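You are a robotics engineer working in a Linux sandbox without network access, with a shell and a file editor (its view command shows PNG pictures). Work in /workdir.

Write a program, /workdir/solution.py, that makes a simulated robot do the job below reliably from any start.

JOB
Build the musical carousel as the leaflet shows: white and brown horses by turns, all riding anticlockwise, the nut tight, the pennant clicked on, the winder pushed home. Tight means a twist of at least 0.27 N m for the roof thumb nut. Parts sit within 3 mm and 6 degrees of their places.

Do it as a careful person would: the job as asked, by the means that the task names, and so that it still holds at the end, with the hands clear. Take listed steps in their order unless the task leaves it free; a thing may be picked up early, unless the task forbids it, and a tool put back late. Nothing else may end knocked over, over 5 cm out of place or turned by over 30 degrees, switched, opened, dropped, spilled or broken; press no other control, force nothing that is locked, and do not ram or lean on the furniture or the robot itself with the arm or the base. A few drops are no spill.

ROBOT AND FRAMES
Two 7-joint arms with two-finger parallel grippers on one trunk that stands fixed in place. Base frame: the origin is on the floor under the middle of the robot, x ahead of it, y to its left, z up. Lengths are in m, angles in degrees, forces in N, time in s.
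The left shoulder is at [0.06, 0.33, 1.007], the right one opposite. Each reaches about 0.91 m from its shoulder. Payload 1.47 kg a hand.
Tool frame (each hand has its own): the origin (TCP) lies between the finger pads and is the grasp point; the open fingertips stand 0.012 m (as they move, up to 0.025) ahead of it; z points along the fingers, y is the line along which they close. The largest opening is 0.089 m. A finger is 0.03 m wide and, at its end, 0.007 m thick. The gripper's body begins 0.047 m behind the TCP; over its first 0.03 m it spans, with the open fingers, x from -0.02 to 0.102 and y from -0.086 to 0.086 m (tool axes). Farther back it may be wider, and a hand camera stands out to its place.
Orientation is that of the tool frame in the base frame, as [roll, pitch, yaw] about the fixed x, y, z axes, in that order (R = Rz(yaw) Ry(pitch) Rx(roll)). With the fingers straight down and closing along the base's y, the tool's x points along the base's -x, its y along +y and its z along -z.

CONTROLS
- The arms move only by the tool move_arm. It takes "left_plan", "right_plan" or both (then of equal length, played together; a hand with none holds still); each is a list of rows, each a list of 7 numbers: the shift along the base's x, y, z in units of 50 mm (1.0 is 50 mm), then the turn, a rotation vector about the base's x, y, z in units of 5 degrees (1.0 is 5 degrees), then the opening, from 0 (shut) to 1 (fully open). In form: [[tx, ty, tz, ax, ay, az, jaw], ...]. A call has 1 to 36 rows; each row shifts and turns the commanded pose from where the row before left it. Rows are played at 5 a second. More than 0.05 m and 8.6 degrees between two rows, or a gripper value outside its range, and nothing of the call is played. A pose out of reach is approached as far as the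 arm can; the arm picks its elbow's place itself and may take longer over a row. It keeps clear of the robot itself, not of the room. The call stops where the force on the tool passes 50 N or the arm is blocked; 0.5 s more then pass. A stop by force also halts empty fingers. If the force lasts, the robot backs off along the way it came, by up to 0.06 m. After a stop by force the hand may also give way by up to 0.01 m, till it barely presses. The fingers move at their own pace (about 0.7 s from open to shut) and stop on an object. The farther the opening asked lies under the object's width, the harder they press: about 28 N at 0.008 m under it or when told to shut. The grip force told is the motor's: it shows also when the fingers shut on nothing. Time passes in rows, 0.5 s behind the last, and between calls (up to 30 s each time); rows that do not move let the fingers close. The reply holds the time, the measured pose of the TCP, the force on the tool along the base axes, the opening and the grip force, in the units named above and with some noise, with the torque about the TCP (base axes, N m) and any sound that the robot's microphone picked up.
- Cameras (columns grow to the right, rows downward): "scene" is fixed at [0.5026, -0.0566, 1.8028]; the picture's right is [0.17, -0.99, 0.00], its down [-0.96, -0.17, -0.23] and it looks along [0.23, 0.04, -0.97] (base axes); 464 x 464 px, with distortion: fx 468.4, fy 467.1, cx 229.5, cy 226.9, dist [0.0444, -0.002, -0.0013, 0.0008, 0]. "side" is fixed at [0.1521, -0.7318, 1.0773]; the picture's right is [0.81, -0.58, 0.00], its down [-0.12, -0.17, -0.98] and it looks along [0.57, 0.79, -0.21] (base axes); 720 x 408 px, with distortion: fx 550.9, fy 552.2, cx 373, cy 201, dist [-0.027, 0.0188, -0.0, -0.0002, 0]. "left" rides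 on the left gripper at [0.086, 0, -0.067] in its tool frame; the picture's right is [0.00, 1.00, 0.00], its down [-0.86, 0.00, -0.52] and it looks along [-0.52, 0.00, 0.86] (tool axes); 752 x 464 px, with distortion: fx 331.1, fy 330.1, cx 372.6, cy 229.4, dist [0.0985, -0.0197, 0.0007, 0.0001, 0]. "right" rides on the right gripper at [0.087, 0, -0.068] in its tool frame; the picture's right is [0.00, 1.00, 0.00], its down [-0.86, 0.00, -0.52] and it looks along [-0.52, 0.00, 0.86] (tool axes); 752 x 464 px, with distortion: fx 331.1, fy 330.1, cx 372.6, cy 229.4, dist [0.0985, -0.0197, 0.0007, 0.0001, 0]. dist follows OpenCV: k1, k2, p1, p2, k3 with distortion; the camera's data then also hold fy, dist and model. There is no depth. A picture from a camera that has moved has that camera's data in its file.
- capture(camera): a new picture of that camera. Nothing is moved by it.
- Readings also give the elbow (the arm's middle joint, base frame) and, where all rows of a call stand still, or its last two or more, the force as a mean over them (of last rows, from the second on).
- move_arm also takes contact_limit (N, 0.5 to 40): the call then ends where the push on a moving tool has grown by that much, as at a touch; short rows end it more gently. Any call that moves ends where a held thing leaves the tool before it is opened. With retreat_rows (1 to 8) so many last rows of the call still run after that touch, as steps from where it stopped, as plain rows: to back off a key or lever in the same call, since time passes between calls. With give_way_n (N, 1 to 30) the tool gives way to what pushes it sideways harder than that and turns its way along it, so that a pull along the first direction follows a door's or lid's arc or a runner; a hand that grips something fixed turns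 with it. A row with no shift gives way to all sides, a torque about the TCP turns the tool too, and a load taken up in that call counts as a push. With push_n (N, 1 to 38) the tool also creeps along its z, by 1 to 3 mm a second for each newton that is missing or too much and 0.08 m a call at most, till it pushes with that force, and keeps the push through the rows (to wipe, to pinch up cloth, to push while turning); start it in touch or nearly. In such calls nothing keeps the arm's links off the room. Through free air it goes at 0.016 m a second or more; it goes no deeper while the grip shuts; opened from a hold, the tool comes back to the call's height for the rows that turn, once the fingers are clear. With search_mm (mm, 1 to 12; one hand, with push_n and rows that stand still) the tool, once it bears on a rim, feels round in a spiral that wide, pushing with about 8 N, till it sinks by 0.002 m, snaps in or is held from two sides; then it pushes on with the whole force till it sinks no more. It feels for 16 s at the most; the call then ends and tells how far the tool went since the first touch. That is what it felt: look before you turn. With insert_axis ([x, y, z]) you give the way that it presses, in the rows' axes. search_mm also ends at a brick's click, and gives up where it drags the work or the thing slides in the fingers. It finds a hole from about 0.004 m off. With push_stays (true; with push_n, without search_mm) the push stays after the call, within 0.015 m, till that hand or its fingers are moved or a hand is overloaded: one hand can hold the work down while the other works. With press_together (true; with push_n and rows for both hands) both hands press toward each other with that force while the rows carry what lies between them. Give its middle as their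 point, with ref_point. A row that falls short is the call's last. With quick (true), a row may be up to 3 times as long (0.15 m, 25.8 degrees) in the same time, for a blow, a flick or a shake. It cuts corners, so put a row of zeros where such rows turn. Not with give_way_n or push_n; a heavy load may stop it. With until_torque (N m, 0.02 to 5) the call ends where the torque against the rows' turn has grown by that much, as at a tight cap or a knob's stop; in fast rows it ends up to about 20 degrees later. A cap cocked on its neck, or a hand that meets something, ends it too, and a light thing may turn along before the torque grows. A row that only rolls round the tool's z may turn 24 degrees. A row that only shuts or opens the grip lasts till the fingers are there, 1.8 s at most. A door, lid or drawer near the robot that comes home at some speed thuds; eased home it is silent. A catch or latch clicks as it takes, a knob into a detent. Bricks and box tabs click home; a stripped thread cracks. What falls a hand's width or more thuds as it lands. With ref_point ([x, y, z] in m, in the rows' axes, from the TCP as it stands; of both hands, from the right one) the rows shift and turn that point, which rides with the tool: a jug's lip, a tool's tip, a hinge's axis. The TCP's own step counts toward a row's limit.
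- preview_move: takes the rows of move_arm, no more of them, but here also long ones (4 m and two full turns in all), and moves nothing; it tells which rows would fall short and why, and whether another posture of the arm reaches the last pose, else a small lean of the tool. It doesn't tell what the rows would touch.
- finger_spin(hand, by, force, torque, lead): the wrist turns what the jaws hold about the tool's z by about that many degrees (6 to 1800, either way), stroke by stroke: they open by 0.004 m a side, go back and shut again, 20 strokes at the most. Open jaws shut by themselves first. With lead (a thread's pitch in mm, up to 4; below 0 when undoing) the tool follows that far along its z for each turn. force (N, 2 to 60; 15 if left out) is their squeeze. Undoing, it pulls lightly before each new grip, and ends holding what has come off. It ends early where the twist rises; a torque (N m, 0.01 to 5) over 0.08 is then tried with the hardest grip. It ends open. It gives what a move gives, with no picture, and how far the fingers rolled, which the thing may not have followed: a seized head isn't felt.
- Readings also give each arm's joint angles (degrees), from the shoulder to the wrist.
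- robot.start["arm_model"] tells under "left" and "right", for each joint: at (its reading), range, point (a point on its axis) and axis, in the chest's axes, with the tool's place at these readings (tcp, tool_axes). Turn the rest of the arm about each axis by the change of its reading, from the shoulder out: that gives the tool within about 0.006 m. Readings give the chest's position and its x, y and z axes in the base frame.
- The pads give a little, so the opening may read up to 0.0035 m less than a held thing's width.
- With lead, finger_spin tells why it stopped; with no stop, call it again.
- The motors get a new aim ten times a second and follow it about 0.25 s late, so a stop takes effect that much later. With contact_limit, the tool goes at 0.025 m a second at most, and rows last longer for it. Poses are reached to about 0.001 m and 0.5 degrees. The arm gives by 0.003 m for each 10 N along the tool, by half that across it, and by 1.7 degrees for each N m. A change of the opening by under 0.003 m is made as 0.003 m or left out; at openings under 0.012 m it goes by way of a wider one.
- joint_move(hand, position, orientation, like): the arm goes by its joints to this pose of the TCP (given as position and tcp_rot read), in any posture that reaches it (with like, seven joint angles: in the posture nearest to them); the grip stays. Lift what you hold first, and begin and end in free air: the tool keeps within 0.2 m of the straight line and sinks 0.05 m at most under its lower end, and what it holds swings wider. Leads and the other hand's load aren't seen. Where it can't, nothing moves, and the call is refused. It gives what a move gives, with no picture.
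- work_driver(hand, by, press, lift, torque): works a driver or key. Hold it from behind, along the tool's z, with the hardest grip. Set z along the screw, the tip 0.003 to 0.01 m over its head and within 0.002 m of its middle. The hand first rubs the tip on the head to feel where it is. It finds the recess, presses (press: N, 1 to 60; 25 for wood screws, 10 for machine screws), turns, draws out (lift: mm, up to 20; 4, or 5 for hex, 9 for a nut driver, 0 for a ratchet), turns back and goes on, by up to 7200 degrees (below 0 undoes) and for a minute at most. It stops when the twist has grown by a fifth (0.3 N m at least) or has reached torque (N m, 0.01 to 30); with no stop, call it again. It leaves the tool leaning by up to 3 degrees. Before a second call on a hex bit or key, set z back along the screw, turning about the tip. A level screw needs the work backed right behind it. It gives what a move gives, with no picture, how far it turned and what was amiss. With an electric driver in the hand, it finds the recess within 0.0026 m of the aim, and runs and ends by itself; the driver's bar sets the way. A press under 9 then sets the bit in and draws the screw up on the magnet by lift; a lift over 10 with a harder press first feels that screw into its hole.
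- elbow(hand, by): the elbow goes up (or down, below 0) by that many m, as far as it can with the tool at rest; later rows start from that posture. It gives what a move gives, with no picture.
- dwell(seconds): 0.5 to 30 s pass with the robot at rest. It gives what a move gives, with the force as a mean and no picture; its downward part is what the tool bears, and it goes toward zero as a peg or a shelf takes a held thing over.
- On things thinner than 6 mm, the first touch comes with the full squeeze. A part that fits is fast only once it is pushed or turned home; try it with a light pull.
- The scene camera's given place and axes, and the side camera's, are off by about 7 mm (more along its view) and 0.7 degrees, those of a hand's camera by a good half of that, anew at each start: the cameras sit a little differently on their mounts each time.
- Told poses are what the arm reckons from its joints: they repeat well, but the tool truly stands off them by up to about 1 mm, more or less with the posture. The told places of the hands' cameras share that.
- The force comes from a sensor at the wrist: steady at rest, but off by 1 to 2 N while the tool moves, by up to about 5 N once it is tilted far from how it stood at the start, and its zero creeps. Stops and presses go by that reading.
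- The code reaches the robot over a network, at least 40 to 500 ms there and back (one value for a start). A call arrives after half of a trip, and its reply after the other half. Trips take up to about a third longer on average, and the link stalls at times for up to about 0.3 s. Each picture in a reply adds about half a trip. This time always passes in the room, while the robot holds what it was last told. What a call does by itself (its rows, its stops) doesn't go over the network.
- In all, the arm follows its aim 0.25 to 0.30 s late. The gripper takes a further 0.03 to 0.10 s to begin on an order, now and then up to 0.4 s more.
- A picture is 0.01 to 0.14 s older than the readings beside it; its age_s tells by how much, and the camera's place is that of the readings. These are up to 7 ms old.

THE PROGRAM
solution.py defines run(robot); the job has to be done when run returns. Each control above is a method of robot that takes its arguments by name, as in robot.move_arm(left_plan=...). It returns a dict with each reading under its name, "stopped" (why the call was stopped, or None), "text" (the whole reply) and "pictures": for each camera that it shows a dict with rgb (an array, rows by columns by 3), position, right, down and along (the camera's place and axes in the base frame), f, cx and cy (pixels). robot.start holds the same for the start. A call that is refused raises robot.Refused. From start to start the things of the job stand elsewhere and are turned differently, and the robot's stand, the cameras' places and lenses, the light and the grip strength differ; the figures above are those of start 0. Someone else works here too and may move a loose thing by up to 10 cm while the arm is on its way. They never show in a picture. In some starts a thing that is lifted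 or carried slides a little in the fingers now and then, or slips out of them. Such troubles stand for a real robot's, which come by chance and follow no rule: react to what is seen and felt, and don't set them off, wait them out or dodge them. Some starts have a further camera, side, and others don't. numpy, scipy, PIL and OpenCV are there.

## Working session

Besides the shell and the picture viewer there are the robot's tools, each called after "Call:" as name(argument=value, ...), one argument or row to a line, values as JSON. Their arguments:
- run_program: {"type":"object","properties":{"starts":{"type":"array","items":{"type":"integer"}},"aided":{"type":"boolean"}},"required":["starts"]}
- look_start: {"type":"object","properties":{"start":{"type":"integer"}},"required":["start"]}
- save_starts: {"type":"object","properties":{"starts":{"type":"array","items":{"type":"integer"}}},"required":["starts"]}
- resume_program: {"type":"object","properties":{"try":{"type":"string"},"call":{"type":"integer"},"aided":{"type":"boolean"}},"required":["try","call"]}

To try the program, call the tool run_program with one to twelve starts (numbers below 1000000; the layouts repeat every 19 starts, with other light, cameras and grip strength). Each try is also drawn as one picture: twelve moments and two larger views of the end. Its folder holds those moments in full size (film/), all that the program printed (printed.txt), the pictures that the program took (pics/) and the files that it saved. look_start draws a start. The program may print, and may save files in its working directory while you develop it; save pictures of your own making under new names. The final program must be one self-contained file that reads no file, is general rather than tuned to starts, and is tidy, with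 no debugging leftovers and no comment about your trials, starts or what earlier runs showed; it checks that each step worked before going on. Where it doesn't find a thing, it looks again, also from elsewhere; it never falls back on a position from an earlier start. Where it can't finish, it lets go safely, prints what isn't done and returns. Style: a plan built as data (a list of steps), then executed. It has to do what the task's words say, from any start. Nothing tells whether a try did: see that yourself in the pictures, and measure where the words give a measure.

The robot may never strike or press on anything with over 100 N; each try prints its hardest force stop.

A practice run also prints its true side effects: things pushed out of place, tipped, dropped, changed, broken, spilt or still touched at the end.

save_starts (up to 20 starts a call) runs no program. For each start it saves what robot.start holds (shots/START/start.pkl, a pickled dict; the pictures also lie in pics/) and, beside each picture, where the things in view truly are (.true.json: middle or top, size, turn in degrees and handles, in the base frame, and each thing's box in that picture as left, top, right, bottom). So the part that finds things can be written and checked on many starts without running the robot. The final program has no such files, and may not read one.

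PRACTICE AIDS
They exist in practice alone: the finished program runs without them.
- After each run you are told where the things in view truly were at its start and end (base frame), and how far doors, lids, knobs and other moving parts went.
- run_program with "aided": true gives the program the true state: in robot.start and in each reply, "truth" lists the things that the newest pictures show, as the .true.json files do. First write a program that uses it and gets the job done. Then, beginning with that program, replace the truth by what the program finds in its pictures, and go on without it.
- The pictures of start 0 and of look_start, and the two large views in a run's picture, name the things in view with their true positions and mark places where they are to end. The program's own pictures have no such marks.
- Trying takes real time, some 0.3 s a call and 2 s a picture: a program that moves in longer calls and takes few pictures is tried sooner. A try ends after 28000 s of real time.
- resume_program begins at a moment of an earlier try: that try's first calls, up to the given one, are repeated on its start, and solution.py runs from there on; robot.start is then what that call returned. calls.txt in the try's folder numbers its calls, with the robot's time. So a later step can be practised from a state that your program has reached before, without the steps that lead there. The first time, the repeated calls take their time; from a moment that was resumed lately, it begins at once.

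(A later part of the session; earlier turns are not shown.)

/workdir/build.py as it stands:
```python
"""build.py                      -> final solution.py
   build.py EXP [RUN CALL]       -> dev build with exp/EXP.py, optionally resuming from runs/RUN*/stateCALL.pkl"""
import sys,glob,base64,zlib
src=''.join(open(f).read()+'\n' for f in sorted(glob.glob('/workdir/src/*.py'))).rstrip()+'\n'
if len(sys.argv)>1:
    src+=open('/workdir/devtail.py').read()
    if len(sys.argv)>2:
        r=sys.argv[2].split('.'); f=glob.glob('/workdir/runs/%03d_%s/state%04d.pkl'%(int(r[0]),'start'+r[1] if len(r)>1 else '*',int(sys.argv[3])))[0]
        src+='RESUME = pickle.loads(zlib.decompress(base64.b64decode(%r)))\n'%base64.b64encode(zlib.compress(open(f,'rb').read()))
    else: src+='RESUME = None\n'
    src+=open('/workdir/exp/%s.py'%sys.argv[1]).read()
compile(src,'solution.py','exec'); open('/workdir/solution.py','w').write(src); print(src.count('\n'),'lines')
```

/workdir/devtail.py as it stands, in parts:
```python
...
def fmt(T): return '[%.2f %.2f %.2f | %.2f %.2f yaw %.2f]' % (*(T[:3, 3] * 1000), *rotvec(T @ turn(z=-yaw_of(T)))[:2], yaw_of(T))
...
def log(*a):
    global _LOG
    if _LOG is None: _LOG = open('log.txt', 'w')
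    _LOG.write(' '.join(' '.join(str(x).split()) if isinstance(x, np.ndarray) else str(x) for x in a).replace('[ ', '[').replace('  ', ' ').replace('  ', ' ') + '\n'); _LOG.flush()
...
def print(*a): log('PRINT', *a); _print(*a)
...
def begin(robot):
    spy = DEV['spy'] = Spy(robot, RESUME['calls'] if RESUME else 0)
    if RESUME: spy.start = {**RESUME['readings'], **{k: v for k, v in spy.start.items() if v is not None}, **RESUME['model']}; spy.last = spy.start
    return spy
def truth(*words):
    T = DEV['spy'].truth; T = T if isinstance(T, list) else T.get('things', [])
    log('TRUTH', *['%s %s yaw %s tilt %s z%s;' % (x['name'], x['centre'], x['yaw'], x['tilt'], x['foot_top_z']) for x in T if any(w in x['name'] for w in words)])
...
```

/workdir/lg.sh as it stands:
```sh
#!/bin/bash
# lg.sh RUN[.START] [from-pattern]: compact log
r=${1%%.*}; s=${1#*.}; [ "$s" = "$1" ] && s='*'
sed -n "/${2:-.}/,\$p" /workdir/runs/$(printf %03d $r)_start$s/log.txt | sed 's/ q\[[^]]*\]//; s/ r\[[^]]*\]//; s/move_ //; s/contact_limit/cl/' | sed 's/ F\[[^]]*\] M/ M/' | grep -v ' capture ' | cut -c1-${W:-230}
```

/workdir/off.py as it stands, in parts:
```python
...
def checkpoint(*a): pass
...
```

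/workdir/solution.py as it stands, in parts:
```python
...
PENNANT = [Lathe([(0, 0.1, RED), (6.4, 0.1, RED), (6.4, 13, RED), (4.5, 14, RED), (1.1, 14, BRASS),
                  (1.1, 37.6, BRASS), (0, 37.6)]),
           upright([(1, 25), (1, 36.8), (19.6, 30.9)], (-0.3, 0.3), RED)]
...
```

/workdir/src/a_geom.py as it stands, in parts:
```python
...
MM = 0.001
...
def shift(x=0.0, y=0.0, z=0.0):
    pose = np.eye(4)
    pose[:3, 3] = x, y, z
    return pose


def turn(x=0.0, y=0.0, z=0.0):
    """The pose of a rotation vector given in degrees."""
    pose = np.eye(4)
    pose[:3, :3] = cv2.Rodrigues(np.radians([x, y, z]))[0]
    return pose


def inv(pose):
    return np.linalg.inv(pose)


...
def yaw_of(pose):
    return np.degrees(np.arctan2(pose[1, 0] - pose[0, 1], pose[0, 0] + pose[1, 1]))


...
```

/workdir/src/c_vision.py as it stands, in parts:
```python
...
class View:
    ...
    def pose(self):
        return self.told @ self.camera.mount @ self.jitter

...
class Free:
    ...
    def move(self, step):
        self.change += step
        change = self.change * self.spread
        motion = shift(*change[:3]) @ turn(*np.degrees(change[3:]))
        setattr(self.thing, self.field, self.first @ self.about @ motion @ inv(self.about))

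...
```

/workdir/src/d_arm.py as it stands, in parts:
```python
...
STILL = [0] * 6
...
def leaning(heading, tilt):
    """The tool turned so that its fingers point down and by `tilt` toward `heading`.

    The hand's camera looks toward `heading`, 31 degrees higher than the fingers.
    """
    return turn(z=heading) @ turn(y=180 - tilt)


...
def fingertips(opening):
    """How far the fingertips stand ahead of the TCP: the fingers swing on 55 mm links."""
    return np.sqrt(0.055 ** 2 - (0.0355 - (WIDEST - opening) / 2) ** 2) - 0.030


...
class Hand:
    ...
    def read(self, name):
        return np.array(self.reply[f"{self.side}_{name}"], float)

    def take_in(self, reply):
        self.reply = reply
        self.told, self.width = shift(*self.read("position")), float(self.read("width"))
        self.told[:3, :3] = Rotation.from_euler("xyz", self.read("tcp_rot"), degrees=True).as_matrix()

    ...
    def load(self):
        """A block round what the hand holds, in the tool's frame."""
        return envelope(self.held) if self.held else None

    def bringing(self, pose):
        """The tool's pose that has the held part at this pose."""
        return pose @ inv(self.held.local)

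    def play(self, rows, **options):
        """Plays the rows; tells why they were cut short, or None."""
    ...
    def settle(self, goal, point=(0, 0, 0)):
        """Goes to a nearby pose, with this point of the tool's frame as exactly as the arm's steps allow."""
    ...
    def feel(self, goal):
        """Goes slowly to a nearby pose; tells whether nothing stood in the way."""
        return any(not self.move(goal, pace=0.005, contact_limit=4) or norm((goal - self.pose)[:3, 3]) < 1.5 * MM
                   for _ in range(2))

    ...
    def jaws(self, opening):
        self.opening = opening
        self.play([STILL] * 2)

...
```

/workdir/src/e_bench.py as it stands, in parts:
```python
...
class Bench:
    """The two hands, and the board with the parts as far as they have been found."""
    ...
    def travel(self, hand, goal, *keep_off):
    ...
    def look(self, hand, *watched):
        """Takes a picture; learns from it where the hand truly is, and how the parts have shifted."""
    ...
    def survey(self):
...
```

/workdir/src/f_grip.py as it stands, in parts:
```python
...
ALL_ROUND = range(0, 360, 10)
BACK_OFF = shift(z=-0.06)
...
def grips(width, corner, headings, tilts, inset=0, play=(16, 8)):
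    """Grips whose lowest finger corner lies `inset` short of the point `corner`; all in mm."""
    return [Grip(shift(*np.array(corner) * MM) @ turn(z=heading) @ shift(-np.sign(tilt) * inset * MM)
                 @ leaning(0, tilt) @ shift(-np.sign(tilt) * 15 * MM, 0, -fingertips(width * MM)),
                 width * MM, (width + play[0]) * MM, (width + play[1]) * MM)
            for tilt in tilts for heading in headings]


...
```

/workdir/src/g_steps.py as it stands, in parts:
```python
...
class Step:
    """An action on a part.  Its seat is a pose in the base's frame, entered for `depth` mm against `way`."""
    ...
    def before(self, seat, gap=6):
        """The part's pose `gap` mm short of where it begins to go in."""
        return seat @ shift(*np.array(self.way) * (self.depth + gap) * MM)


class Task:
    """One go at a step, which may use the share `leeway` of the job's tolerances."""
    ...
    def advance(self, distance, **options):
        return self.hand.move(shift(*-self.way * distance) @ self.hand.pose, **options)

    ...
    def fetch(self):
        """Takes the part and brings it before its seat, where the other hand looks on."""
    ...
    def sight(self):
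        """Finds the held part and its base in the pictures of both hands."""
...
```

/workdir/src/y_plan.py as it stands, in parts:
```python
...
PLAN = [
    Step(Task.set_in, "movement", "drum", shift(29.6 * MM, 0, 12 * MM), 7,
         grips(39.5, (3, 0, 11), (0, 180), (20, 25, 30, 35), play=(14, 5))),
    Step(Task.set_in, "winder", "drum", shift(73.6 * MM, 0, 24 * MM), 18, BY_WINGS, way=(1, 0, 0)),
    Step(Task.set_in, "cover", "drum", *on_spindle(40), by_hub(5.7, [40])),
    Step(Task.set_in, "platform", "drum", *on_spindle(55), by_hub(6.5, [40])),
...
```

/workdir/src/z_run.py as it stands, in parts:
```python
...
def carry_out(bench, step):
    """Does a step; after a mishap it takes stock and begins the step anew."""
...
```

```bash
cd /workdir && ls runs | head -8; for r in runs/00[1-5]*; do echo $r; ls $r/pics | grep png | tr '\n' ' ' | cut -c1-400; echo; done; cat sh.py; ls pics shots old
```

```text
002_start0
003_start0
004_start0
005_start0
006_start0
006_start11
006_start15
006_start18
runs/002_start0
000_left.png 000_right.png 000_scene.png 000_side.png 003_right.png 005_right.png 008_right.png 010_right.png 012_right.png 015_right.png 019_right.png 021_right.png 023_right.png 026_right.png 029_left.png 032_left.png 034_left.png 036_left.png 039_left.png 042_left.png 

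runs/003_start0
000_left.png 000_right.png 000_scene.png 000_side.png 005_right.png 007_right.png 010_right.png 015_side.png 016_right.png 019_side.png 021_right.png 023_right.png 032_left.png 034_left.png 036_left.png 

runs/004_start0
000_left.png 000_right.png 000_scene.png 000_side.png 006_right.png 008_right.png 010_right.png 013_right.png 015_right.png 017_right.png 020_right.png 022_right.png 025_right.png 027_right.png 030_right.png 032_right.png 036_right.png 039_right.png 041_right.png 045_right.png 048_right.png 050_right.png 053_right.png 055_right.png 058_right.png 061_right.png 080_left.png 083_left.png 085_left.png

runs/005_start0
000_left.png 000_right.png 000_scene.png 000_side.png 

import sys,pickle,cv2,numpy as np
# usage: sh.py out scale cols file[:x0,y0,x1,y1][:r] ...
out=sys.argv[1];sc=float(sys.argv[2]);cols=int(sys.argv[3]);ims=[]
for a in sys.argv[4:]:
    ps=a.split(':');f=ps[0]
    if f.endswith('.pkl'):
        d=pickle.load(open(f,'rb')); 
        im=(list(d['pictures'].values())[0] if 'pictures' in d else d)['rgb'][:,:,::-1]
    else: im=cv2.imread(f)
    for p in ps[1:]:
        if p=='r': im=im[::-1,::-1]
        else:
            x0,y0,x1,y1=map(int,p.split(',')); im=im[y0:y1,x0:x1]
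    ims.append(cv2.resize(np.ascontiguousarray(im),None,fx=sc,fy=sc,interpolation=cv2.INTER_CUBIC if sc>=1 else cv2.INTER_AREA))
H=max(i.shape[0] for i in ims);W=max(i.shape[1] for i in ims)
ims=[cv2.copyMakeBorder(i,0,H-i.shape[0],0,W-i.shape[1],0) for i in ims]
while len(ims)%cols: ims.append(ims[0]*0)
cv2.imwrite('/workdir/v/'+out+'.png',np.vstack([np.hstack(ims[i:i+cols]) for i in range(0,len(ims),cols)]))
old:
body.py
o1.txt
o2.txt
t1.py
t3.py
t4.py

pics:

shots:
0
1
10
11
12
13
14
15
16
17
18
2
3
4
5
6
7
8
9
```

```bash
cd /workdir && python sh.py a 0.33 4 $(ls runs/003_start0/pics/0[0-9][1-9]_[lr]*.png runs/003_start0/pics/010_right.png | sed 's/$/:r/')
```

```text
(no output)
```

View /workdir/v/a.png

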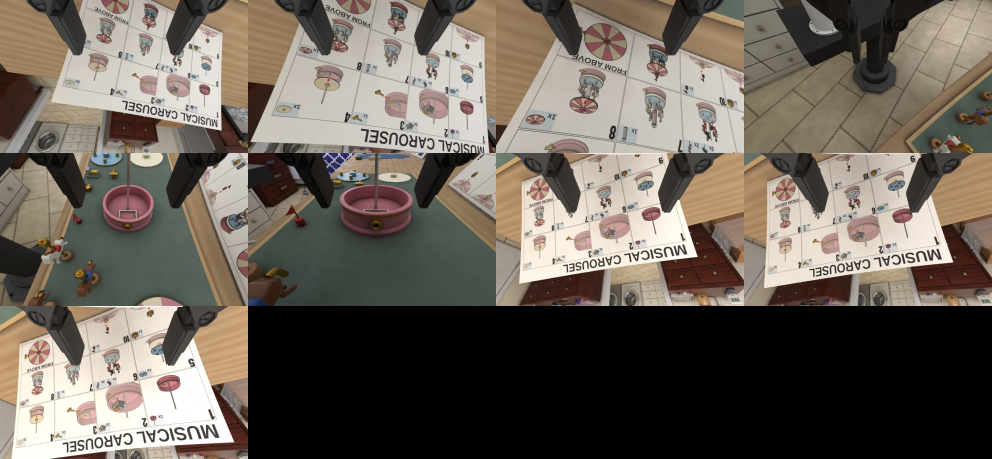

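```bash
cd /workdir && P=runs/003_start0/pics; python sh.py a 2 2 $P/007_right.png:150,30,500,260 $P/010_right.png:0,200,350,430 $P/036_left.png:200,40,550,270 $P/010_right.png:300,230,650,460
```

```text
(no output)
```

View /workdir/v/a.png

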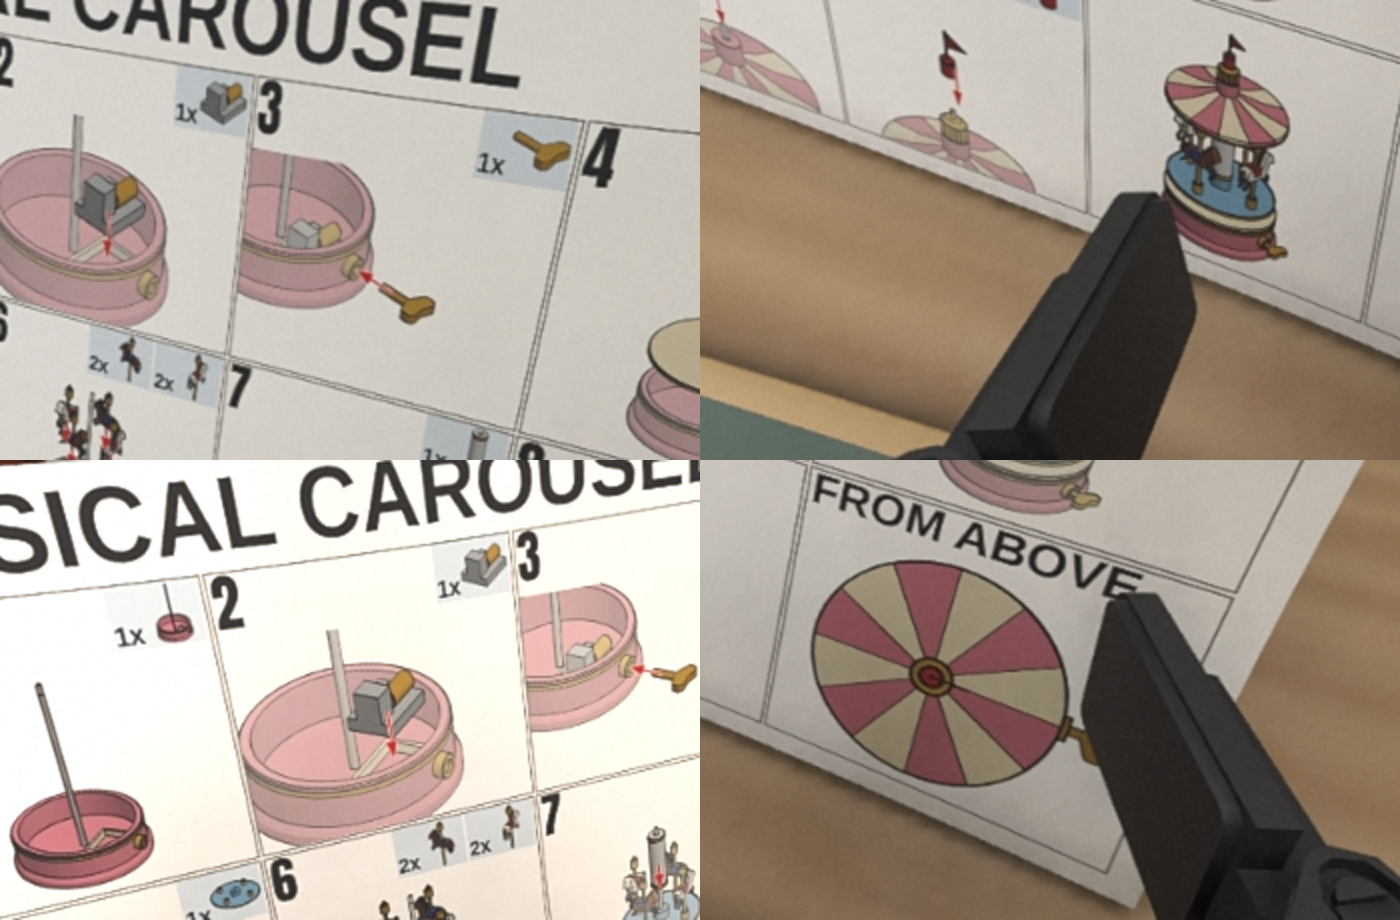

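```bash
cd /workdir && cat > exp/m9.py <<'E'
@guarded
def run(robot):
    b = Bench(begin(robot))
    st = Step(Task.click_on, "pennant", "nut", shift(z=18 * MM), 6, grips(12.8, (0, 0, 3), ALL_ROUND, (10, 25), inset=8))
    b.parts['nut'].pose = shift(*b.parts['nut'].pose[:3, 3]) @ turn(z=yaw_of(b.parts['pennant'].pose))
    t = Task(b, st); t.fetch(); h = t.hand; h.jaws(0)
    def show(tag):
        b.look(t.watcher); log('RES', tag, fmt(inv(t.goal) @ t.part.pose), h.read('force'), [k for k in h.reply if not k.startswith(('left', 'right', 'chest'))]); truth('pennant', 'nut')
    t.sight()
    h.settle(h.bringing(st.before(t.goal, 2.5)), t.part.local[:3, 3]); checkpoint('settled')
    for i in range(12):
        t.advance(0.95 * MM, pause=2); log('STEPDOWN', '%.2f' % (t.to_go / MM), h.read('mean force'))
        if h.read('mean force')[2] > 2: break
    show('touch')
    for force in (0, 5, 10, 18, 26, 36):
        if force:
            h.play([STILL] * 12, push_n=force, insert_axis=[0, 0, -1]); show('push %d' % force)
        h.move(shift(z=0.004) @ h.pose, pace=0.002, pause=2)
        t.advance(t.to_go - 0.004, pace=0.002, pause=2); show('lift')
        t.advance(0.008, pace=0.001, contact_limit=2, pause=1)
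    h.held = None; h.jaws(t.grip.loose); h.move(h.pose @ BACK_OFF, pace=0.015, pause=2); show('end')
E
python build.py m9 30.0 25
```

```text
1758 lines
```

Call:
resume_program(
  try="030_start0",
  call=25,
  aided=true,
)

```text
start 0: the program ran to its end; ended at 160 s after 65 calls; force stops 0; side effects: none; picture: runs/031_start0/film.png
truly, at the start (base frame, m): carousel drum middle [0.704, -0.012, 0.854], turned -91.0 degrees; music movement middle [0.582, 0.157, 0.762], turned -91.0 degrees; drum cover middle [0.779, 0.268, 0.756], turned -91.0 degrees; carousel platform middle [0.62, 0.274, 0.758], turned -91.0 degrees; white carousel horse middle [0.573, -0.146, 0.797], turned -91.0 degrees; brown carousel horse middle [0.572, -0.236, 0.797], turned -91.0 degrees; white carousel horse middle [0.57, -0.326, 0.797], turned -91.0 degrees; brown carousel horse middle [0.637, -0.192, 0.797], turned -91.0 degrees; mirror column middle [0.634, -0.295, 0.792], turned -91.0 degrees; carousel roof middle [0.759, -0.287, 0.769], turned -91.0 degrees; carousel winder middle [0.657, 0.155, 0.764], turned -91.0 degrees; roof thumb nut middle [0.576, 0.082, 0.761], turned -91.0 degrees; carousel pennant middle [0.573, -0.055, 0.768], turned -91.0 degrees; carousel project board middle [0.704, -0.011, 0.751], turned -91.0 degrees
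truly, at the end (base frame, m): carousel drum middle [0.704, -0.012, 0.854], turned -91.0 degrees; music movement middle [0.583, 0.157, 0.762], turned -91.0 degrees; drum cover middle [0.78, 0.268, 0.756], turned -91.0 degrees; carousel platform middle [0.62, 0.274, 0.758], turned -91.0 degrees; white carousel horse middle [0.574, -0.147, 0.797], turned -91.0 degrees; brown carousel horse middle [0.573, -0.237, 0.797], turned -91.0 degrees; white carousel horse middle [0.571, -0.327, 0.797], turned -91.0 degrees; brown carousel horse middle [0.638, -0.193, 0.797], turned -91.0 degrees; mirror column middle [0.634, -0.294, 0.792], turned -91.0 degrees; carousel roof middle [0.759, -0.287, 0.769], turned -91.0 degrees; carousel winder middle [0.658, 0.155, 0.764], turned -91.0 degrees; roof thumb nut middle [0.579, 0.085, 0.761], turned -90.0 degrees; carousel pennant middle [0.58, 0.079, 0.784], turned -87.0 degrees; carousel project board middle [0.704, -0.011, 0.751], turned -91.0 degrees; carousel leaflet middle [1.025, -0.029, 0.873], turned -96.0 degrees
```

```bash
cd /workdir; W=250 ./lg.sh 31 'SIGHT' | sed 's/roof thumb //; s/carousel //' | head -90
```

```text
SIGHT [0.09 0.01 0.35 | -0.31 -0.49 yaw 0.36] base [-0.11 -0.13 -0.01 | 0.00 0.00 yaw -0.00] [0.72, 0.0, 0.86, 0.91]
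TRUE pennant [0.576, 0.074, 0.798] off [0.16 0.21 0.49] yaw -88.0 believed -89.6 tilt 1 [0.779, 0.817]
 #41 r n2 t93 p[573.4 86.3 807.7] F[-0.2 -0.2 0.3] T[0.05 -0.02 0.02] w12.9 g23
CHECKPOINT 41 settled cpu 3
 #42 r n3 t94 p[573.4 86.2 806.9] M[-0.32 -0.18 0.21] T[0.04 -0.03 0.03] w12.9 g23
STEPDOWN 7.43 [-0.32 -0.18 0.21]
 #43 r n3 t95 p[573.5 86.3 806. ] M[-0.24 -0.3 0.29] T[0.07 -0.02 0.04] w12.9 g24
STEPDOWN 6.53 [-0.24 -0.3 0.29]
 #44 r n3 t96 p[573.4 86.2 804.7] M[-0.28 -0.29 0.34] T[0.06 -0.02 0.03] w12.9 g23
STEPDOWN 5.23 [-0.28 -0.29 0.34]
 #45 r n3 t98 p[573.1 86.2 803.7] M[-0.35 -0.2 0.38] T[0.07 -0.02 0.03] w12.9 g23
STEPDOWN 4.23 [-0.35 -0.2 0.38]
 #46 r n3 t99 p[573.4 86.2 803. ] M[-0.16 -0.31 0.79] T[0.05 -0.03 0.03] w12.9 g23
STEPDOWN 3.53 [-0.16 -0.31 0.79]
 #47 r n3 t100 p[573.4 86.4 801.9] M[-0.31 -0.31 0.47] T[0.07 -0.02 0.03] w12.9 g23
STEPDOWN 2.43 [-0.31 -0.31 0.47]
 #48 r n3 t101 p[573.4 86.3 801. ] M[-0.33 -0.31 0.48] T[0.09 0. 0.02] w12.9 g24
STEPDOWN 1.53 [-0.33 -0.31 0.48]
 #49 r n3 t102 p[573.4 86.2 799.9] M[-0.33 -0.3 0.4 ] T[0.09 -0.03 0.04] w12.9 g23
STEPDOWN 0.43 [-0.33 -0.3 0.4 ]
 #50 r n3 t104 p[573.6 86.2 798.7] M[-0.31 -0.27 0.35] T[0.07 -0.04 0.04] w12.9 g23
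STEPDOWN -0.77 [-0.31 -0.27 0.35]
 #51 r n3 t105 p[573.7 86.3 798.4] M[-0.18 -0.19 1.4 ] T[0.04 -0.06 0.02] w12.9 g23
STEPDOWN -1.07 [-0.18 -0.19 1.4 ]
 #52 r n3 t106 p[573.9 86.6 798.3] M[-0.75 -0.71 3.71] T[0.01 -0.07 0.02] w12.9 g23
STEPDOWN -1.16 [-0.75 -0.71 3.71]
RES touch [-0.42 0.64 -1.16 | -0.28 -0.48 yaw 0.37] [-0.6 -0.6 3.7] ['stopped', 'text', 'time', 'truth', 'pictures']
TRUTH nut [0.576, 0.082, 0.761] yaw -91.0 tilt 1 z[0.749, 0.773]; pennant [0.576, 0.076, 0.785] yaw -88.0 tilt 1 z[0.766, 0.805];
 #54 r n5 t108 p[573.7 86.7 800.5] M[-0.38 -0.23 0.09] T[0.02 -0.05 0.03] w12.9 g23
 #55 r n4 t109 p[573.7 86.6 803.6] M[-0.36 -0.27 0.03] T[0.06 -0.05 0.04] w12.9 g23
RES lift [-0.44 0.36 4.13 | -0.41 -0.44 yaw 0.33] [-0.4 -0.4 0. ] ['stopped', 'text', 'time', 'truth', 'pictures']
TRUTH nut [0.576, 0.082, 0.761] yaw -91.0 tilt 0 z[0.749, 0.773]; pennant [0.576, 0.076, 0.79] yaw -88.0 tilt 1 z[0.771, 0.81];
 #57 r n10 {'cl': 2} t112 p[574. 86.8 798.5] F[-0.5 -0.4 0.8] T[0.08 -0.05 0.05] w12.9 g24 STOP stopped in row 8 (right hand): touch
 #58 r n12 {'push_n': 5, 'insert_axis': [0, 0, -1]} t115 p[574.4 87.2 798.3] M[-1.34 -1.06 4.52] T[0. -0.03 0.02] w12.9 g23
RES push 5 [-1.04 1.18 -1.16 | -0.20 -0.43 yaw 0.31] [-1.2 -0.9 4.9] ['stopped', 'text', 'time', 'truth', 'pictures']
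TRUTH nut [0.576, 0.082, 0.761] yaw -92.0 tilt 1 z[0.749, 0.773]; pennant [0.577, 0.076, 0.785] yaw -87.0 tilt 1 z[0.766, 0.805];
 #60 r n5 t117 p[573.3 86.5 799.6] M[-0.26 -0.05 0.27] T[0.03 -0.03 0.03] w12.9 g22
 #61 r n4 t118 p[573.4 86.5 804.2] M[-0.29 -0.21 0.3 ] T[0.06 -0.03 0.04] w12.9 g23
RES lift [-0.33 0.07 4.73 | -0.41 -0.44 yaw 0.33] [-0.3 -0.2 0.5] ['stopped', 'text', 'time', 'truth', 'pictures']
TRUTH nut [0.575, 0.082, 0.761] yaw -92.0 tilt 0 z[0.749, 0.773]; pennant [0.576, 0.076, 0.791] yaw -87.0 tilt 1 z[0.772, 0.81];
 #63 r n10 {'cl': 2} t121 p[573.6 86.7 798.6] F[-0.4 -0.1 1.1] T[0.05 -0.04 0.03] w12.9 g23 STOP stopped in row 9 (right hand): touch
 #64 r n12 {'push_n': 10, 'insert_axis': [0, 0, -1]} t124 p[574.2 87.4 798.3] M[-2.31 -1.47 8.98] T[-0.03 -0.04 0.02] w12.9 g23
RES push 10 [-1.27 1.08 -1.16 | -0.04 -0.34 yaw 0.30] [-2.1 -1.3 10. ] ['stopped', 'text', 'time', 'truth', 'pictures']
TRUTH nut [0.576, 0.083, 0.761] yaw -92.0 tilt 1 z[0.749, 0.773]; pennant [0.577, 0.076, 0.785] yaw -87.0 tilt 1 z[0.766, 0.804];
 #66 r n5 t126 p[574.3 87.1 798.4] M[-0.15 0.12 4.74] T[0.06 -0.07 0.03] w12.9 g22
 #67 r n5 t128 p[573.4 86.4 800.9] M[-0.33 -0.28 0.3 ] T[0.04 -0.02 0.02] w12.9 g23
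RES lift [-0.24 0.01 1.42 | -0.54 -0.40 yaw 0.29] [-0.3 -0.3 0.2] ['stopped', 'text', 'time', 'truth', 'pictures']
TRUTH nut [0.576, 0.082, 0.761] yaw -92.0 tilt 0 z[0.749, 0.773]; pennant [0.576, 0.075, 0.788] yaw -87.0 tilt 1 z[0.769, 0.807];
 #69 r n10 {'cl': 2} t130 p[573.9 86.5 798.8] F[-0.2 -0.1 1.2] T[0.06 -0.03 0.02] w12.9 g23 STOP stopped in row 6 (right hand): touch
 #70 r n12 {'push_n': 18, 'insert_axis': [0, 0, -1]} t133 p[575.1 87.9 798.3] M[-5.05 -3.9 16.05] T[-0.18 0.08 -0.02] w12.9 g23
RES push 18 [-1.70 1.99 -1.15 | 0.00 -0.43 yaw 0.10] [-6. -4.6 18.9] ['stopped', 'text', 'time', 'truth', 'pictures']
TRUTH nut [0.577, 0.083, 0.761] yaw -93.0 tilt 1 z[0.749, 0.773]; pennant [0.578, 0.077, 0.785] yaw -88.0 tilt 1 z[0.766, 0.804];
 #72 r n5 t135 p[575.2 88.1 798.3] M[-1.85 -1.77 12.33] T[-0.06 -0.07 0.01] w12.9 g23
 #73 r n5 t137 p[574.6 87.7 798.5] M[0.49 0.11 5.44] T[0.04 -0.08 0.02] w12.9 g23
RES lift [-1.54 1.46 -0.96 | -0.05 -0.34 yaw -0.00] [0.4 0. 5.5] ['stopped', 'text', 'time', 'truth', 'pictures']
TRUTH nut [0.577, 0.083, 0.761] yaw -94.0 tilt 0 z[0.749, 0.773]; pennant [0.577, 0.077, 0.785] yaw -88.0 tilt 1 z[0.766, 0.804];
 #75 r n10 {'cl': 2} t139 p[573.8 86.7 798.6] F[-0.1 0.1 1.2] T[0.08 -0.03 0.03] w12.9 g23 STOP stopped in row 4 (right hand): touch
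 #76 r n12 {'push_n': 26, 'insert_axis': [0, 0, -1]} t142 p[575.7 88.5 798. ] M[-6.87 -5.3 22.36] T[-0.24 0.1 -0.02] w12.9 g23
RES push 26 [-2.38 2.64 -1.46 | 0.11 -0.26 yaw -0.12] [-7.7 -5.2 25.3] ['stopped', 'text', 'time', 'truth', 'pictures']
TRUTH nut [0.578, 0.084, 0.761] yaw -93.0 tilt 1 z[0.749, 0.773]; pennant [0.579, 0.078, 0.785] yaw -88.0 tilt 1 z[0.766, 0.804];
 #78 r n5 t144 p[575.8 88.6 798.1] M[-3.05 -2.38 19.07] T[-0.09 -0.05 0.01] w12.9 g23
 #79 r n5 t146 p[575.7 88.3 798.2] M[0.29 0.25 11.31] T[0.03 -0.12 0.04] w12.9 g23
RES lift [-2.32 2.66 -1.28 | 0.09 -0.04 yaw 0.22] [0.1 0.1 11.4] ['stopped', 'text', 'time', 'truth', 'pictures']
TRUTH nut [0.578, 0.084, 0.761] yaw -93.0 tilt 0 z[0.749, 0.773]; pennant [0.579, 0.077, 0.785] yaw -87.0 tilt 1 z[0.766, 0.804];
 #81 r n10 {'cl': 2} t147 p[574.6 86.8 798.6] F[-0.4 0. 0.7] T[0.04 -0.06 0.03] w12.9 g23 STOP stopped in row 3 (right hand): touch
 #82 r n12 {'push_n': 36, 'insert_axis': [0, 0, -1]} t150 p[575.7 89.4 790.6] M[-8.36 -6.86 27.76] T[-0.31 0.27 -0.01] w12.9 g24
  | heard: snap
RES push 36 [-3.46 2.73 -8.88 | 0.25 0.05 yaw 0.01] [-10.7 -8.9 35.8] ['stopped', 'text', 'time', 'heard', 'truth', 'pictures']
TRUTH nut [0.578, 0.085, 0.761] yaw -90.0 tilt 0 z[0.749, 0.773]; pennant [0.579, 0.078, 0.784] yaw -86.0 tilt 0 z[0.765, 0.803];
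 #84 r n5 t152 p[577. 90.5 790.6] M[-5.62 -4.33 28.16] T[-0.14 0.12 0.02] w12.9 g23
 #85 r n9 t155 p[576.5 90. 790.7] M[2.64 2.44 9.44] T[0.14 -0.1 0.03] w12.9 g23
RES lift [-4.20 3.44 -8.81 | 0.10 0.31 yaw -0.09] [2.6 2.3 9.2] ['stopped', 'text', 'time', 'truth', 'pictures']
TRUTH nut [0.579, 0.085, 0.761] yaw -90.0 tilt 0 z[0.749, 0.773]; pennant [0.58, 0.079, 0.784] yaw -87.0 tilt 0 z[0.765, 0.803];
 #87 r n10 {'cl': 2} t156 p[576.2 89.9 790.5] F[-0.2 -0.2 1.1] T[0.04 -0.05 0.03] w12.9 g23 STOP stopped in row 3 (right hand): touch
 #88 r n2 t158 p[576.1 89.9 790.4] M[-0.41 -0.29 0.41] T[0.07 -0.04 0.04] w21.1 g0
 #89 r n7 t160 p[563.2 111.2 845.2] M[-0.39 -0.31 0.48] T[0.06 0. 0.02] w21.1 g0
RES end [-25.40 -9.84 45.70 | 0.19 0.36 yaw -0.05] [-0.1 -0.3 0.3] ['stopped', 'text', 'time', 'truth', 'pictures']
TRUTH nut [0.579, 0.085, 0.761] yaw -90.0 tilt 0 z[0.749, 0.773]; pennant [0.58, 0.079, 0.784] yaw -87.0 tilt 0 z[0.765, 0.803];
```

```bash
cd /workdir
ls runs | sed -n 9,30p | tr '\n' ' '; for r in 012 013 014; do echo == $r; sed -n '/^@guarded\|^def run(robot)/,$p' runs/${r}_start*/solution.py | tail -45 | cut -c1-260; done
```

```text
006_start3 006_start8 007_start0 008_start0 009_start0 010_start0 011_start0 012_start0 013_start0 014_start0 015_start0 016_start0 017_start0 018_start0 019_start0 020_start0 021_start0 022_start0 023_start0 024_start0 025_start0 026_start0 == 012
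@guarded
def run(robot):
    b = Bench(begin(robot))
    st = PLAN[1]; p = b.parts[st.part]; base = b.parts[st.base]; o, h = b.hands
    def both(**k):
        r = b.robot.move_arm(right_plan=[[0] * 6 + [h.opening / WIDEST]] * 5, left_plan=[[0] * 6 + [o.opening / WIDEST]] * 5, **k)
        h.take_in(r); o.take_in(r)
    for n in (10, 20, 30, 38):
        both(push_n=n, press_together=True)
        b.look(h, [base.standing_free(2)]); truth('winder', 'l drum'); log('rel', fmt(inv(base.pose) @ p.pose))
    log(h.reply['text'][:1500])
    checkpoint('pressed')
== 013
@guarded
def run(robot):
    b = Bench(begin(robot))
    st = PLAN[1]; p = b.parts[st.part]; base = b.parts[st.base]; o, h = b.hands
    def both(**k):
        r = b.robot.move_arm(right_plan=[[0] * 6 + [h.opening / WIDEST]] * 5, left_plan=[[0] * 6 + [o.opening / WIDEST]] * 5, **k)
        h.take_in(r); o.take_in(r)
    def step(mm):
        d = base.pose[:3, 0] * mm / 50
        h.play([[*d, 0, 0, 0], STILL, STILL])
    for i in range(5): step(2)
    b.look(h, [base.standing_free(2)]); truth('winder', 'l drum')
    for i in range(5): step(-2)
    both(push_n=12, press_together=True)
    b.look(h, [base.standing_free(2)]); truth('winder', 'l drum')
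    o.play([[*(-base.pose[:3, 0] * 0.1), 0, 0, 0]] * 3)
    for i in range(8): step(2)
    b.look(h, [base.standing_free(2)]); truth('winder', 'l drum')
== 014
@guarded
def run(robot):
    b = Bench(begin(robot))
    st = PLAN[1]; p = b.parts[st.part]; base = b.parts[st.base]; o, h = b.hands
    def both(**k):
        r = b.robot.move_arm(right_plan=[[0] * 6 + [h.opening / WIDEST]] * 8, left_plan=[[0] * 6 + [o.opening / WIDEST]] * 8, **k)
        h.take_in(r); o.take_in(r)
    def step(mm):
        d = base.pose[:3, 0] * mm / 50
        h.play([[*d, 0, 0, 0], STILL, STILL])
    g = st.grips[0]; was = inv(base.pose) @ h.pose
    release(b, h, g, base)
    h.jaws(0.002)
    at = base.pose @ shift(0.092, 0, 0.023) @ leaning(180, 25) @ shift(0.015, 0, -fingertips(0.002))
    log(fmt(at), fmt(base.pose @ was))
    at = base.pose @ shift(0.092, 0, 0.023) @ leaning(180, 25) @ shift(0.015, 0, -fingertips(0.002))
    h.move(base.pose @ shift(0.008, 0, 0.03) @ inv(base.pose) @ at, base.pose @ shift(0.008, 0, 0) @ inv(base.pose) @ at, pace=0.01, contact_limit=4)
    h.settle(at)
    for n in (10, 25, 38):
        both(push_n=n, press_together=True)
        b.look(h, [base.standing_free(2)]); truth('winder', 'l drum')
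    both(push_n=1, press_together=True)
    o.play([[*(-base.pose[:3, 0] * 0.1), 0, 0, 0]] * 3)
    step(8); h.move(shift(z=0.04) @ h.pose); h.jaws(0.044); b.look(h, [base.standing_free(2)])
    h.move(shift(z=0.04) @ base.pose @ was, base.pose @ was, pace=0.01, contact_limit=4); h.jaws(0.02)
    for i in range(3): step(2)
    b.look(h, [base.standing_free(2)]); truth('winder', 'l drum')
```

```bash
cd /workdir && for r in 13 14; do echo == $r; W=210 ./lg.sh $r | grep -E "push_n|TRU|AT|\|" | tail -40; done
```

```text
== 13
TRUTH carousel drum [0.7, -0.011, 0.854] yaw -93.0 tilt 0 z[0.749, 0.96]; carousel winder [0.696, -0.091, 0.773] yaw -93.0 tilt 1 z[0.77, 0.776];
 #80 l n5 {'push_n': 12, 'press_together': True} t210 p[705.6 74.3 790. ] M[-0.94 7.77 1.05] T[0.21 0.06 -0.08] w40.6 g2
 #80 r n5 {'push_n': 12, 'press_together': True} t210 p[698. -102.9 790.7] M[-1.33 -8.93 0.29] T[-0.2 0.02 0.06] w28.1 g23
TRUTH carousel drum [0.702, -0.009, 0.854] yaw -92.0 tilt 0 z[0.749, 0.96]; carousel winder [0.699, -0.081, 0.773] yaw -93.0 tilt 1 z[0.769, 0.776];
TRUTH carousel drum [0.7, -0.005, 0.854] yaw -93.0 tilt 0 z[0.749, 0.96]; carousel winder [0.696, -0.086, 0.773] yaw -93.0 tilt 1 z[0.77, 0.776];
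== 14
[693.48 -125.82 787.24 | -154.74 8.93 yaw 86.70] [696.08 -104.93 790.89 | -154.51 7.64 yaw 87.15]
 #74 l n8 {'push_n': 10, 'press_together': True} t206 p[705.8 74.4 790.1] M[-0.95 7.76 1.04] T[0.18 0.09 -0.04] w40.6 g2
 #74 r n8 {'push_n': 10, 'press_together': True} t206 p[695.6 -124.6 787.5] M[-1.46 -8.12 0.3 ] T[-0.13 0.03 0.04] w0.0 g22
TRUTH carousel drum [0.702, -0.009, 0.854] yaw -92.0 tilt 0 z[0.749, 0.96]; carousel winder [0.7, -0.081, 0.773] yaw -91.0 tilt 2 z[0.769, 0.777];
 #76 l n8 {'push_n': 25, 'press_together': True} t209 p[708.8 73.9 790.4] M[-1.63 21.93 3.34] T[0.41 0.12 -0.13] w41.0 g2
 #76 r n8 {'push_n': 25, 'press_together': True} t209 p[699.2 -124.1 787.8] M[-2.79 -20.97 1.06] T[-0.34 0. 0.02] w0.0 g22
TRUTH carousel drum [0.706, -0.009, 0.854] yaw -91.0 tilt 0 z[0.749, 0.96]; carousel winder [0.704, -0.081, 0.773] yaw -92.0 tilt 3 z[0.768, 0.777];
 #78 l n8 {'push_n': 38, 'press_together': True} t213 p[711.5 74.5 790. ] M[-1.44 36.29 4.39] T[0.03 0.03 -0.06] w35.9 g1 STOP stopped in row 8 (left hand): the arm was blocked; the commanded pose is now the me
 #78 r n8 {'push_n': 38, 'press_together': True} t213 p[703.4 -124.5 788. ] M[-3.69 -34.82 2.32] T[0.01 0.04 0.03] w0.0 g6 STOP stopped in row 8 (left hand): the arm was blocked; the commanded pose is now the m
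  | stops so far: 1
TRUTH carousel drum [0.709, -0.01, 0.854] yaw -91.0 tilt 0 z[0.749, 0.96]; carousel winder [0.708, -0.082, 0.773] yaw -91.0 tilt 3 z[0.768, 0.777];
 #80 l n8 {'push_n': 1, 'press_together': True} t214 p[711.5 73.7 789.6] F[0.1 0.7 -0.1] T[0.06 0.02 -0.03] w40.2 g0 STOP stopped in row 1 (right hand): the held thing left the tool; the commanded pose is now t
 #80 r n8 {'push_n': 1, 'press_together': True} t214 p[703.8 -124.7 788.4] F[0.2 -1.3 0. ] T[-0.02 0.02 0.02] w2.0 g0 STOP stopped in row 1 (right hand): the held thing left the tool; the commanded pose is now 
  | stops so far: 1
  | stops so far: 1
  | stops so far: 1
  | stops so far: 1
  | stops so far: 1
  | stops so far: 1
  | stops so far: 1
  | stops so far: 1
  | stops so far: 1
  | stops so far: 1
TRUTH carousel drum [0.709, -0.009, 0.854] yaw -91.0 tilt 0 z[0.749, 0.96]; carousel winder [0.708, -0.087, 0.772] yaw -90.0 tilt 2 z[0.769, 0.776];
```

```bash
cd /workdir && python -c "
import json;d=json.load(open('shots/0/pics/000_scene.true.json'));print(str(d)[:700])"; cat > exp/m10.py <<'E'
@guarded
def run(robot):
    b = Bench(begin(robot)); b.survey(); b.left = len(PLAN); checkpoint('surveyed')
    carry_out(b, PLAN[0]); b.left -= 1; checkpoint('done')
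    st = PLAN[1]; t = Task(b, st); t.fetch(); h, o, drum = t.hand, t.watcher, t.drum
    def show(tag):
        b.look(o, drum); log('RES', tag, [(k, x.reply[k]) for x in (h,) for k in x.reply if k == 'heard']); truth('winder', 'l drum')
    t.sight()
    h.settle(h.bringing(st.before(t.goal, 2.5)), t.part.local[:3, 3]); checkpoint('settled')
    for i in range(26):
        t.advance(0.95 * MM, pause=2); log('STEPIN', fmt(inv(t.goal) @ t.part.pose), drum.pose[:3, :3].T @ h.read('mean force'))
        if i % 5 == 4: show('in')
        if t.to_go < -0.5 * MM: break
    show('touch'); was = inv(drum.pose) @ h.pose
    h.held, t.part.parent, t.part.local = None, drum, st.seat
    h.jaws(t.grip.loose); h.move(h.pose @ BACK_OFF, pace=0.015, pause=1)
    def pusher(x, heading): return drum.pose @ shift(x * MM, 0, 14 * MM) @ leaning(heading, 0) @ shift(0.015, 0, -fingertips(0))
    for x, at, heading, s in ((o, -65.6, 0, -1), (h, 91.8, 180, 1)):
        x.opening = 0
        b.travel(x, pusher(at + 8 * s, heading)); x.settle(pusher(at + 1.5 * s, heading))
    checkpoint('braced')
    def both(**k):
        r = b.robot.move_arm(right_plan=[[0] * 7] * 8, left_plan=[[0] * 7] * 8, **k)
        h.take_in(r); o.take_in(r)
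    for n in (10, 20, 30, 38):
        both(push_n=n, press_together=True); show('push %d' % n)
    both(push_n=1, press_together=True); show('eased')
    for x, s in ((o, -1), (h, 1)): x.move(shift(*drum.pose[:3, 0] * s * 0.015) @ x.pose, pace=0.005, pause=1)
    show('free')
    h.opening = t.grip.wide; b.travel(h, drum.pose @ was @ BACK_OFF); b.look(h, drum); h.feel(drum.pose @ was); h.jaws(0.019)
    t.advance(-0.006, pace=0.002, pause=2); show('pulled')
E
python build.py m10
```

```text
{'time_s': 0.0, 'things': [{'name': 'carousel drum', 'centre': [0.704, -0.012, 0.854], 'size': [0.141, 0.138, 0.211], 'yaw': -91.0, 'tilt': 0, 'foot_top_z': [0.749, 0.96], 'box': [193, 215, 256, 275]}, {'name': 'music movement', 'centre': [0.582, 0.157, 0.762], 'size': [0.032, 0.04, 0.026], 'yaw': -91.0, 'tilt': 0, 'foot_top_z': [0.749, 0.775], 'box': [131, 274, 150, 294]}, {'name': 'drum cover', 'centre': [0.779, 0.268, 0.756], 'size': [0.132, 0.132, 0.015], 'yaw': -91.0, 'tilt': 0, 'foot_top_z': [0.749, 0.764], 'box': [85, 166, 141, 220]}, {'name': 'carousel platform', 'centre': [0.62, 0.274, 0.758], 'size': [0.126, 0.126, 0.018], 'yaw': -91.0, 'tilt': 0, 'foot_top_z': [0.749, 0.767], 'box
1768 lines
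```

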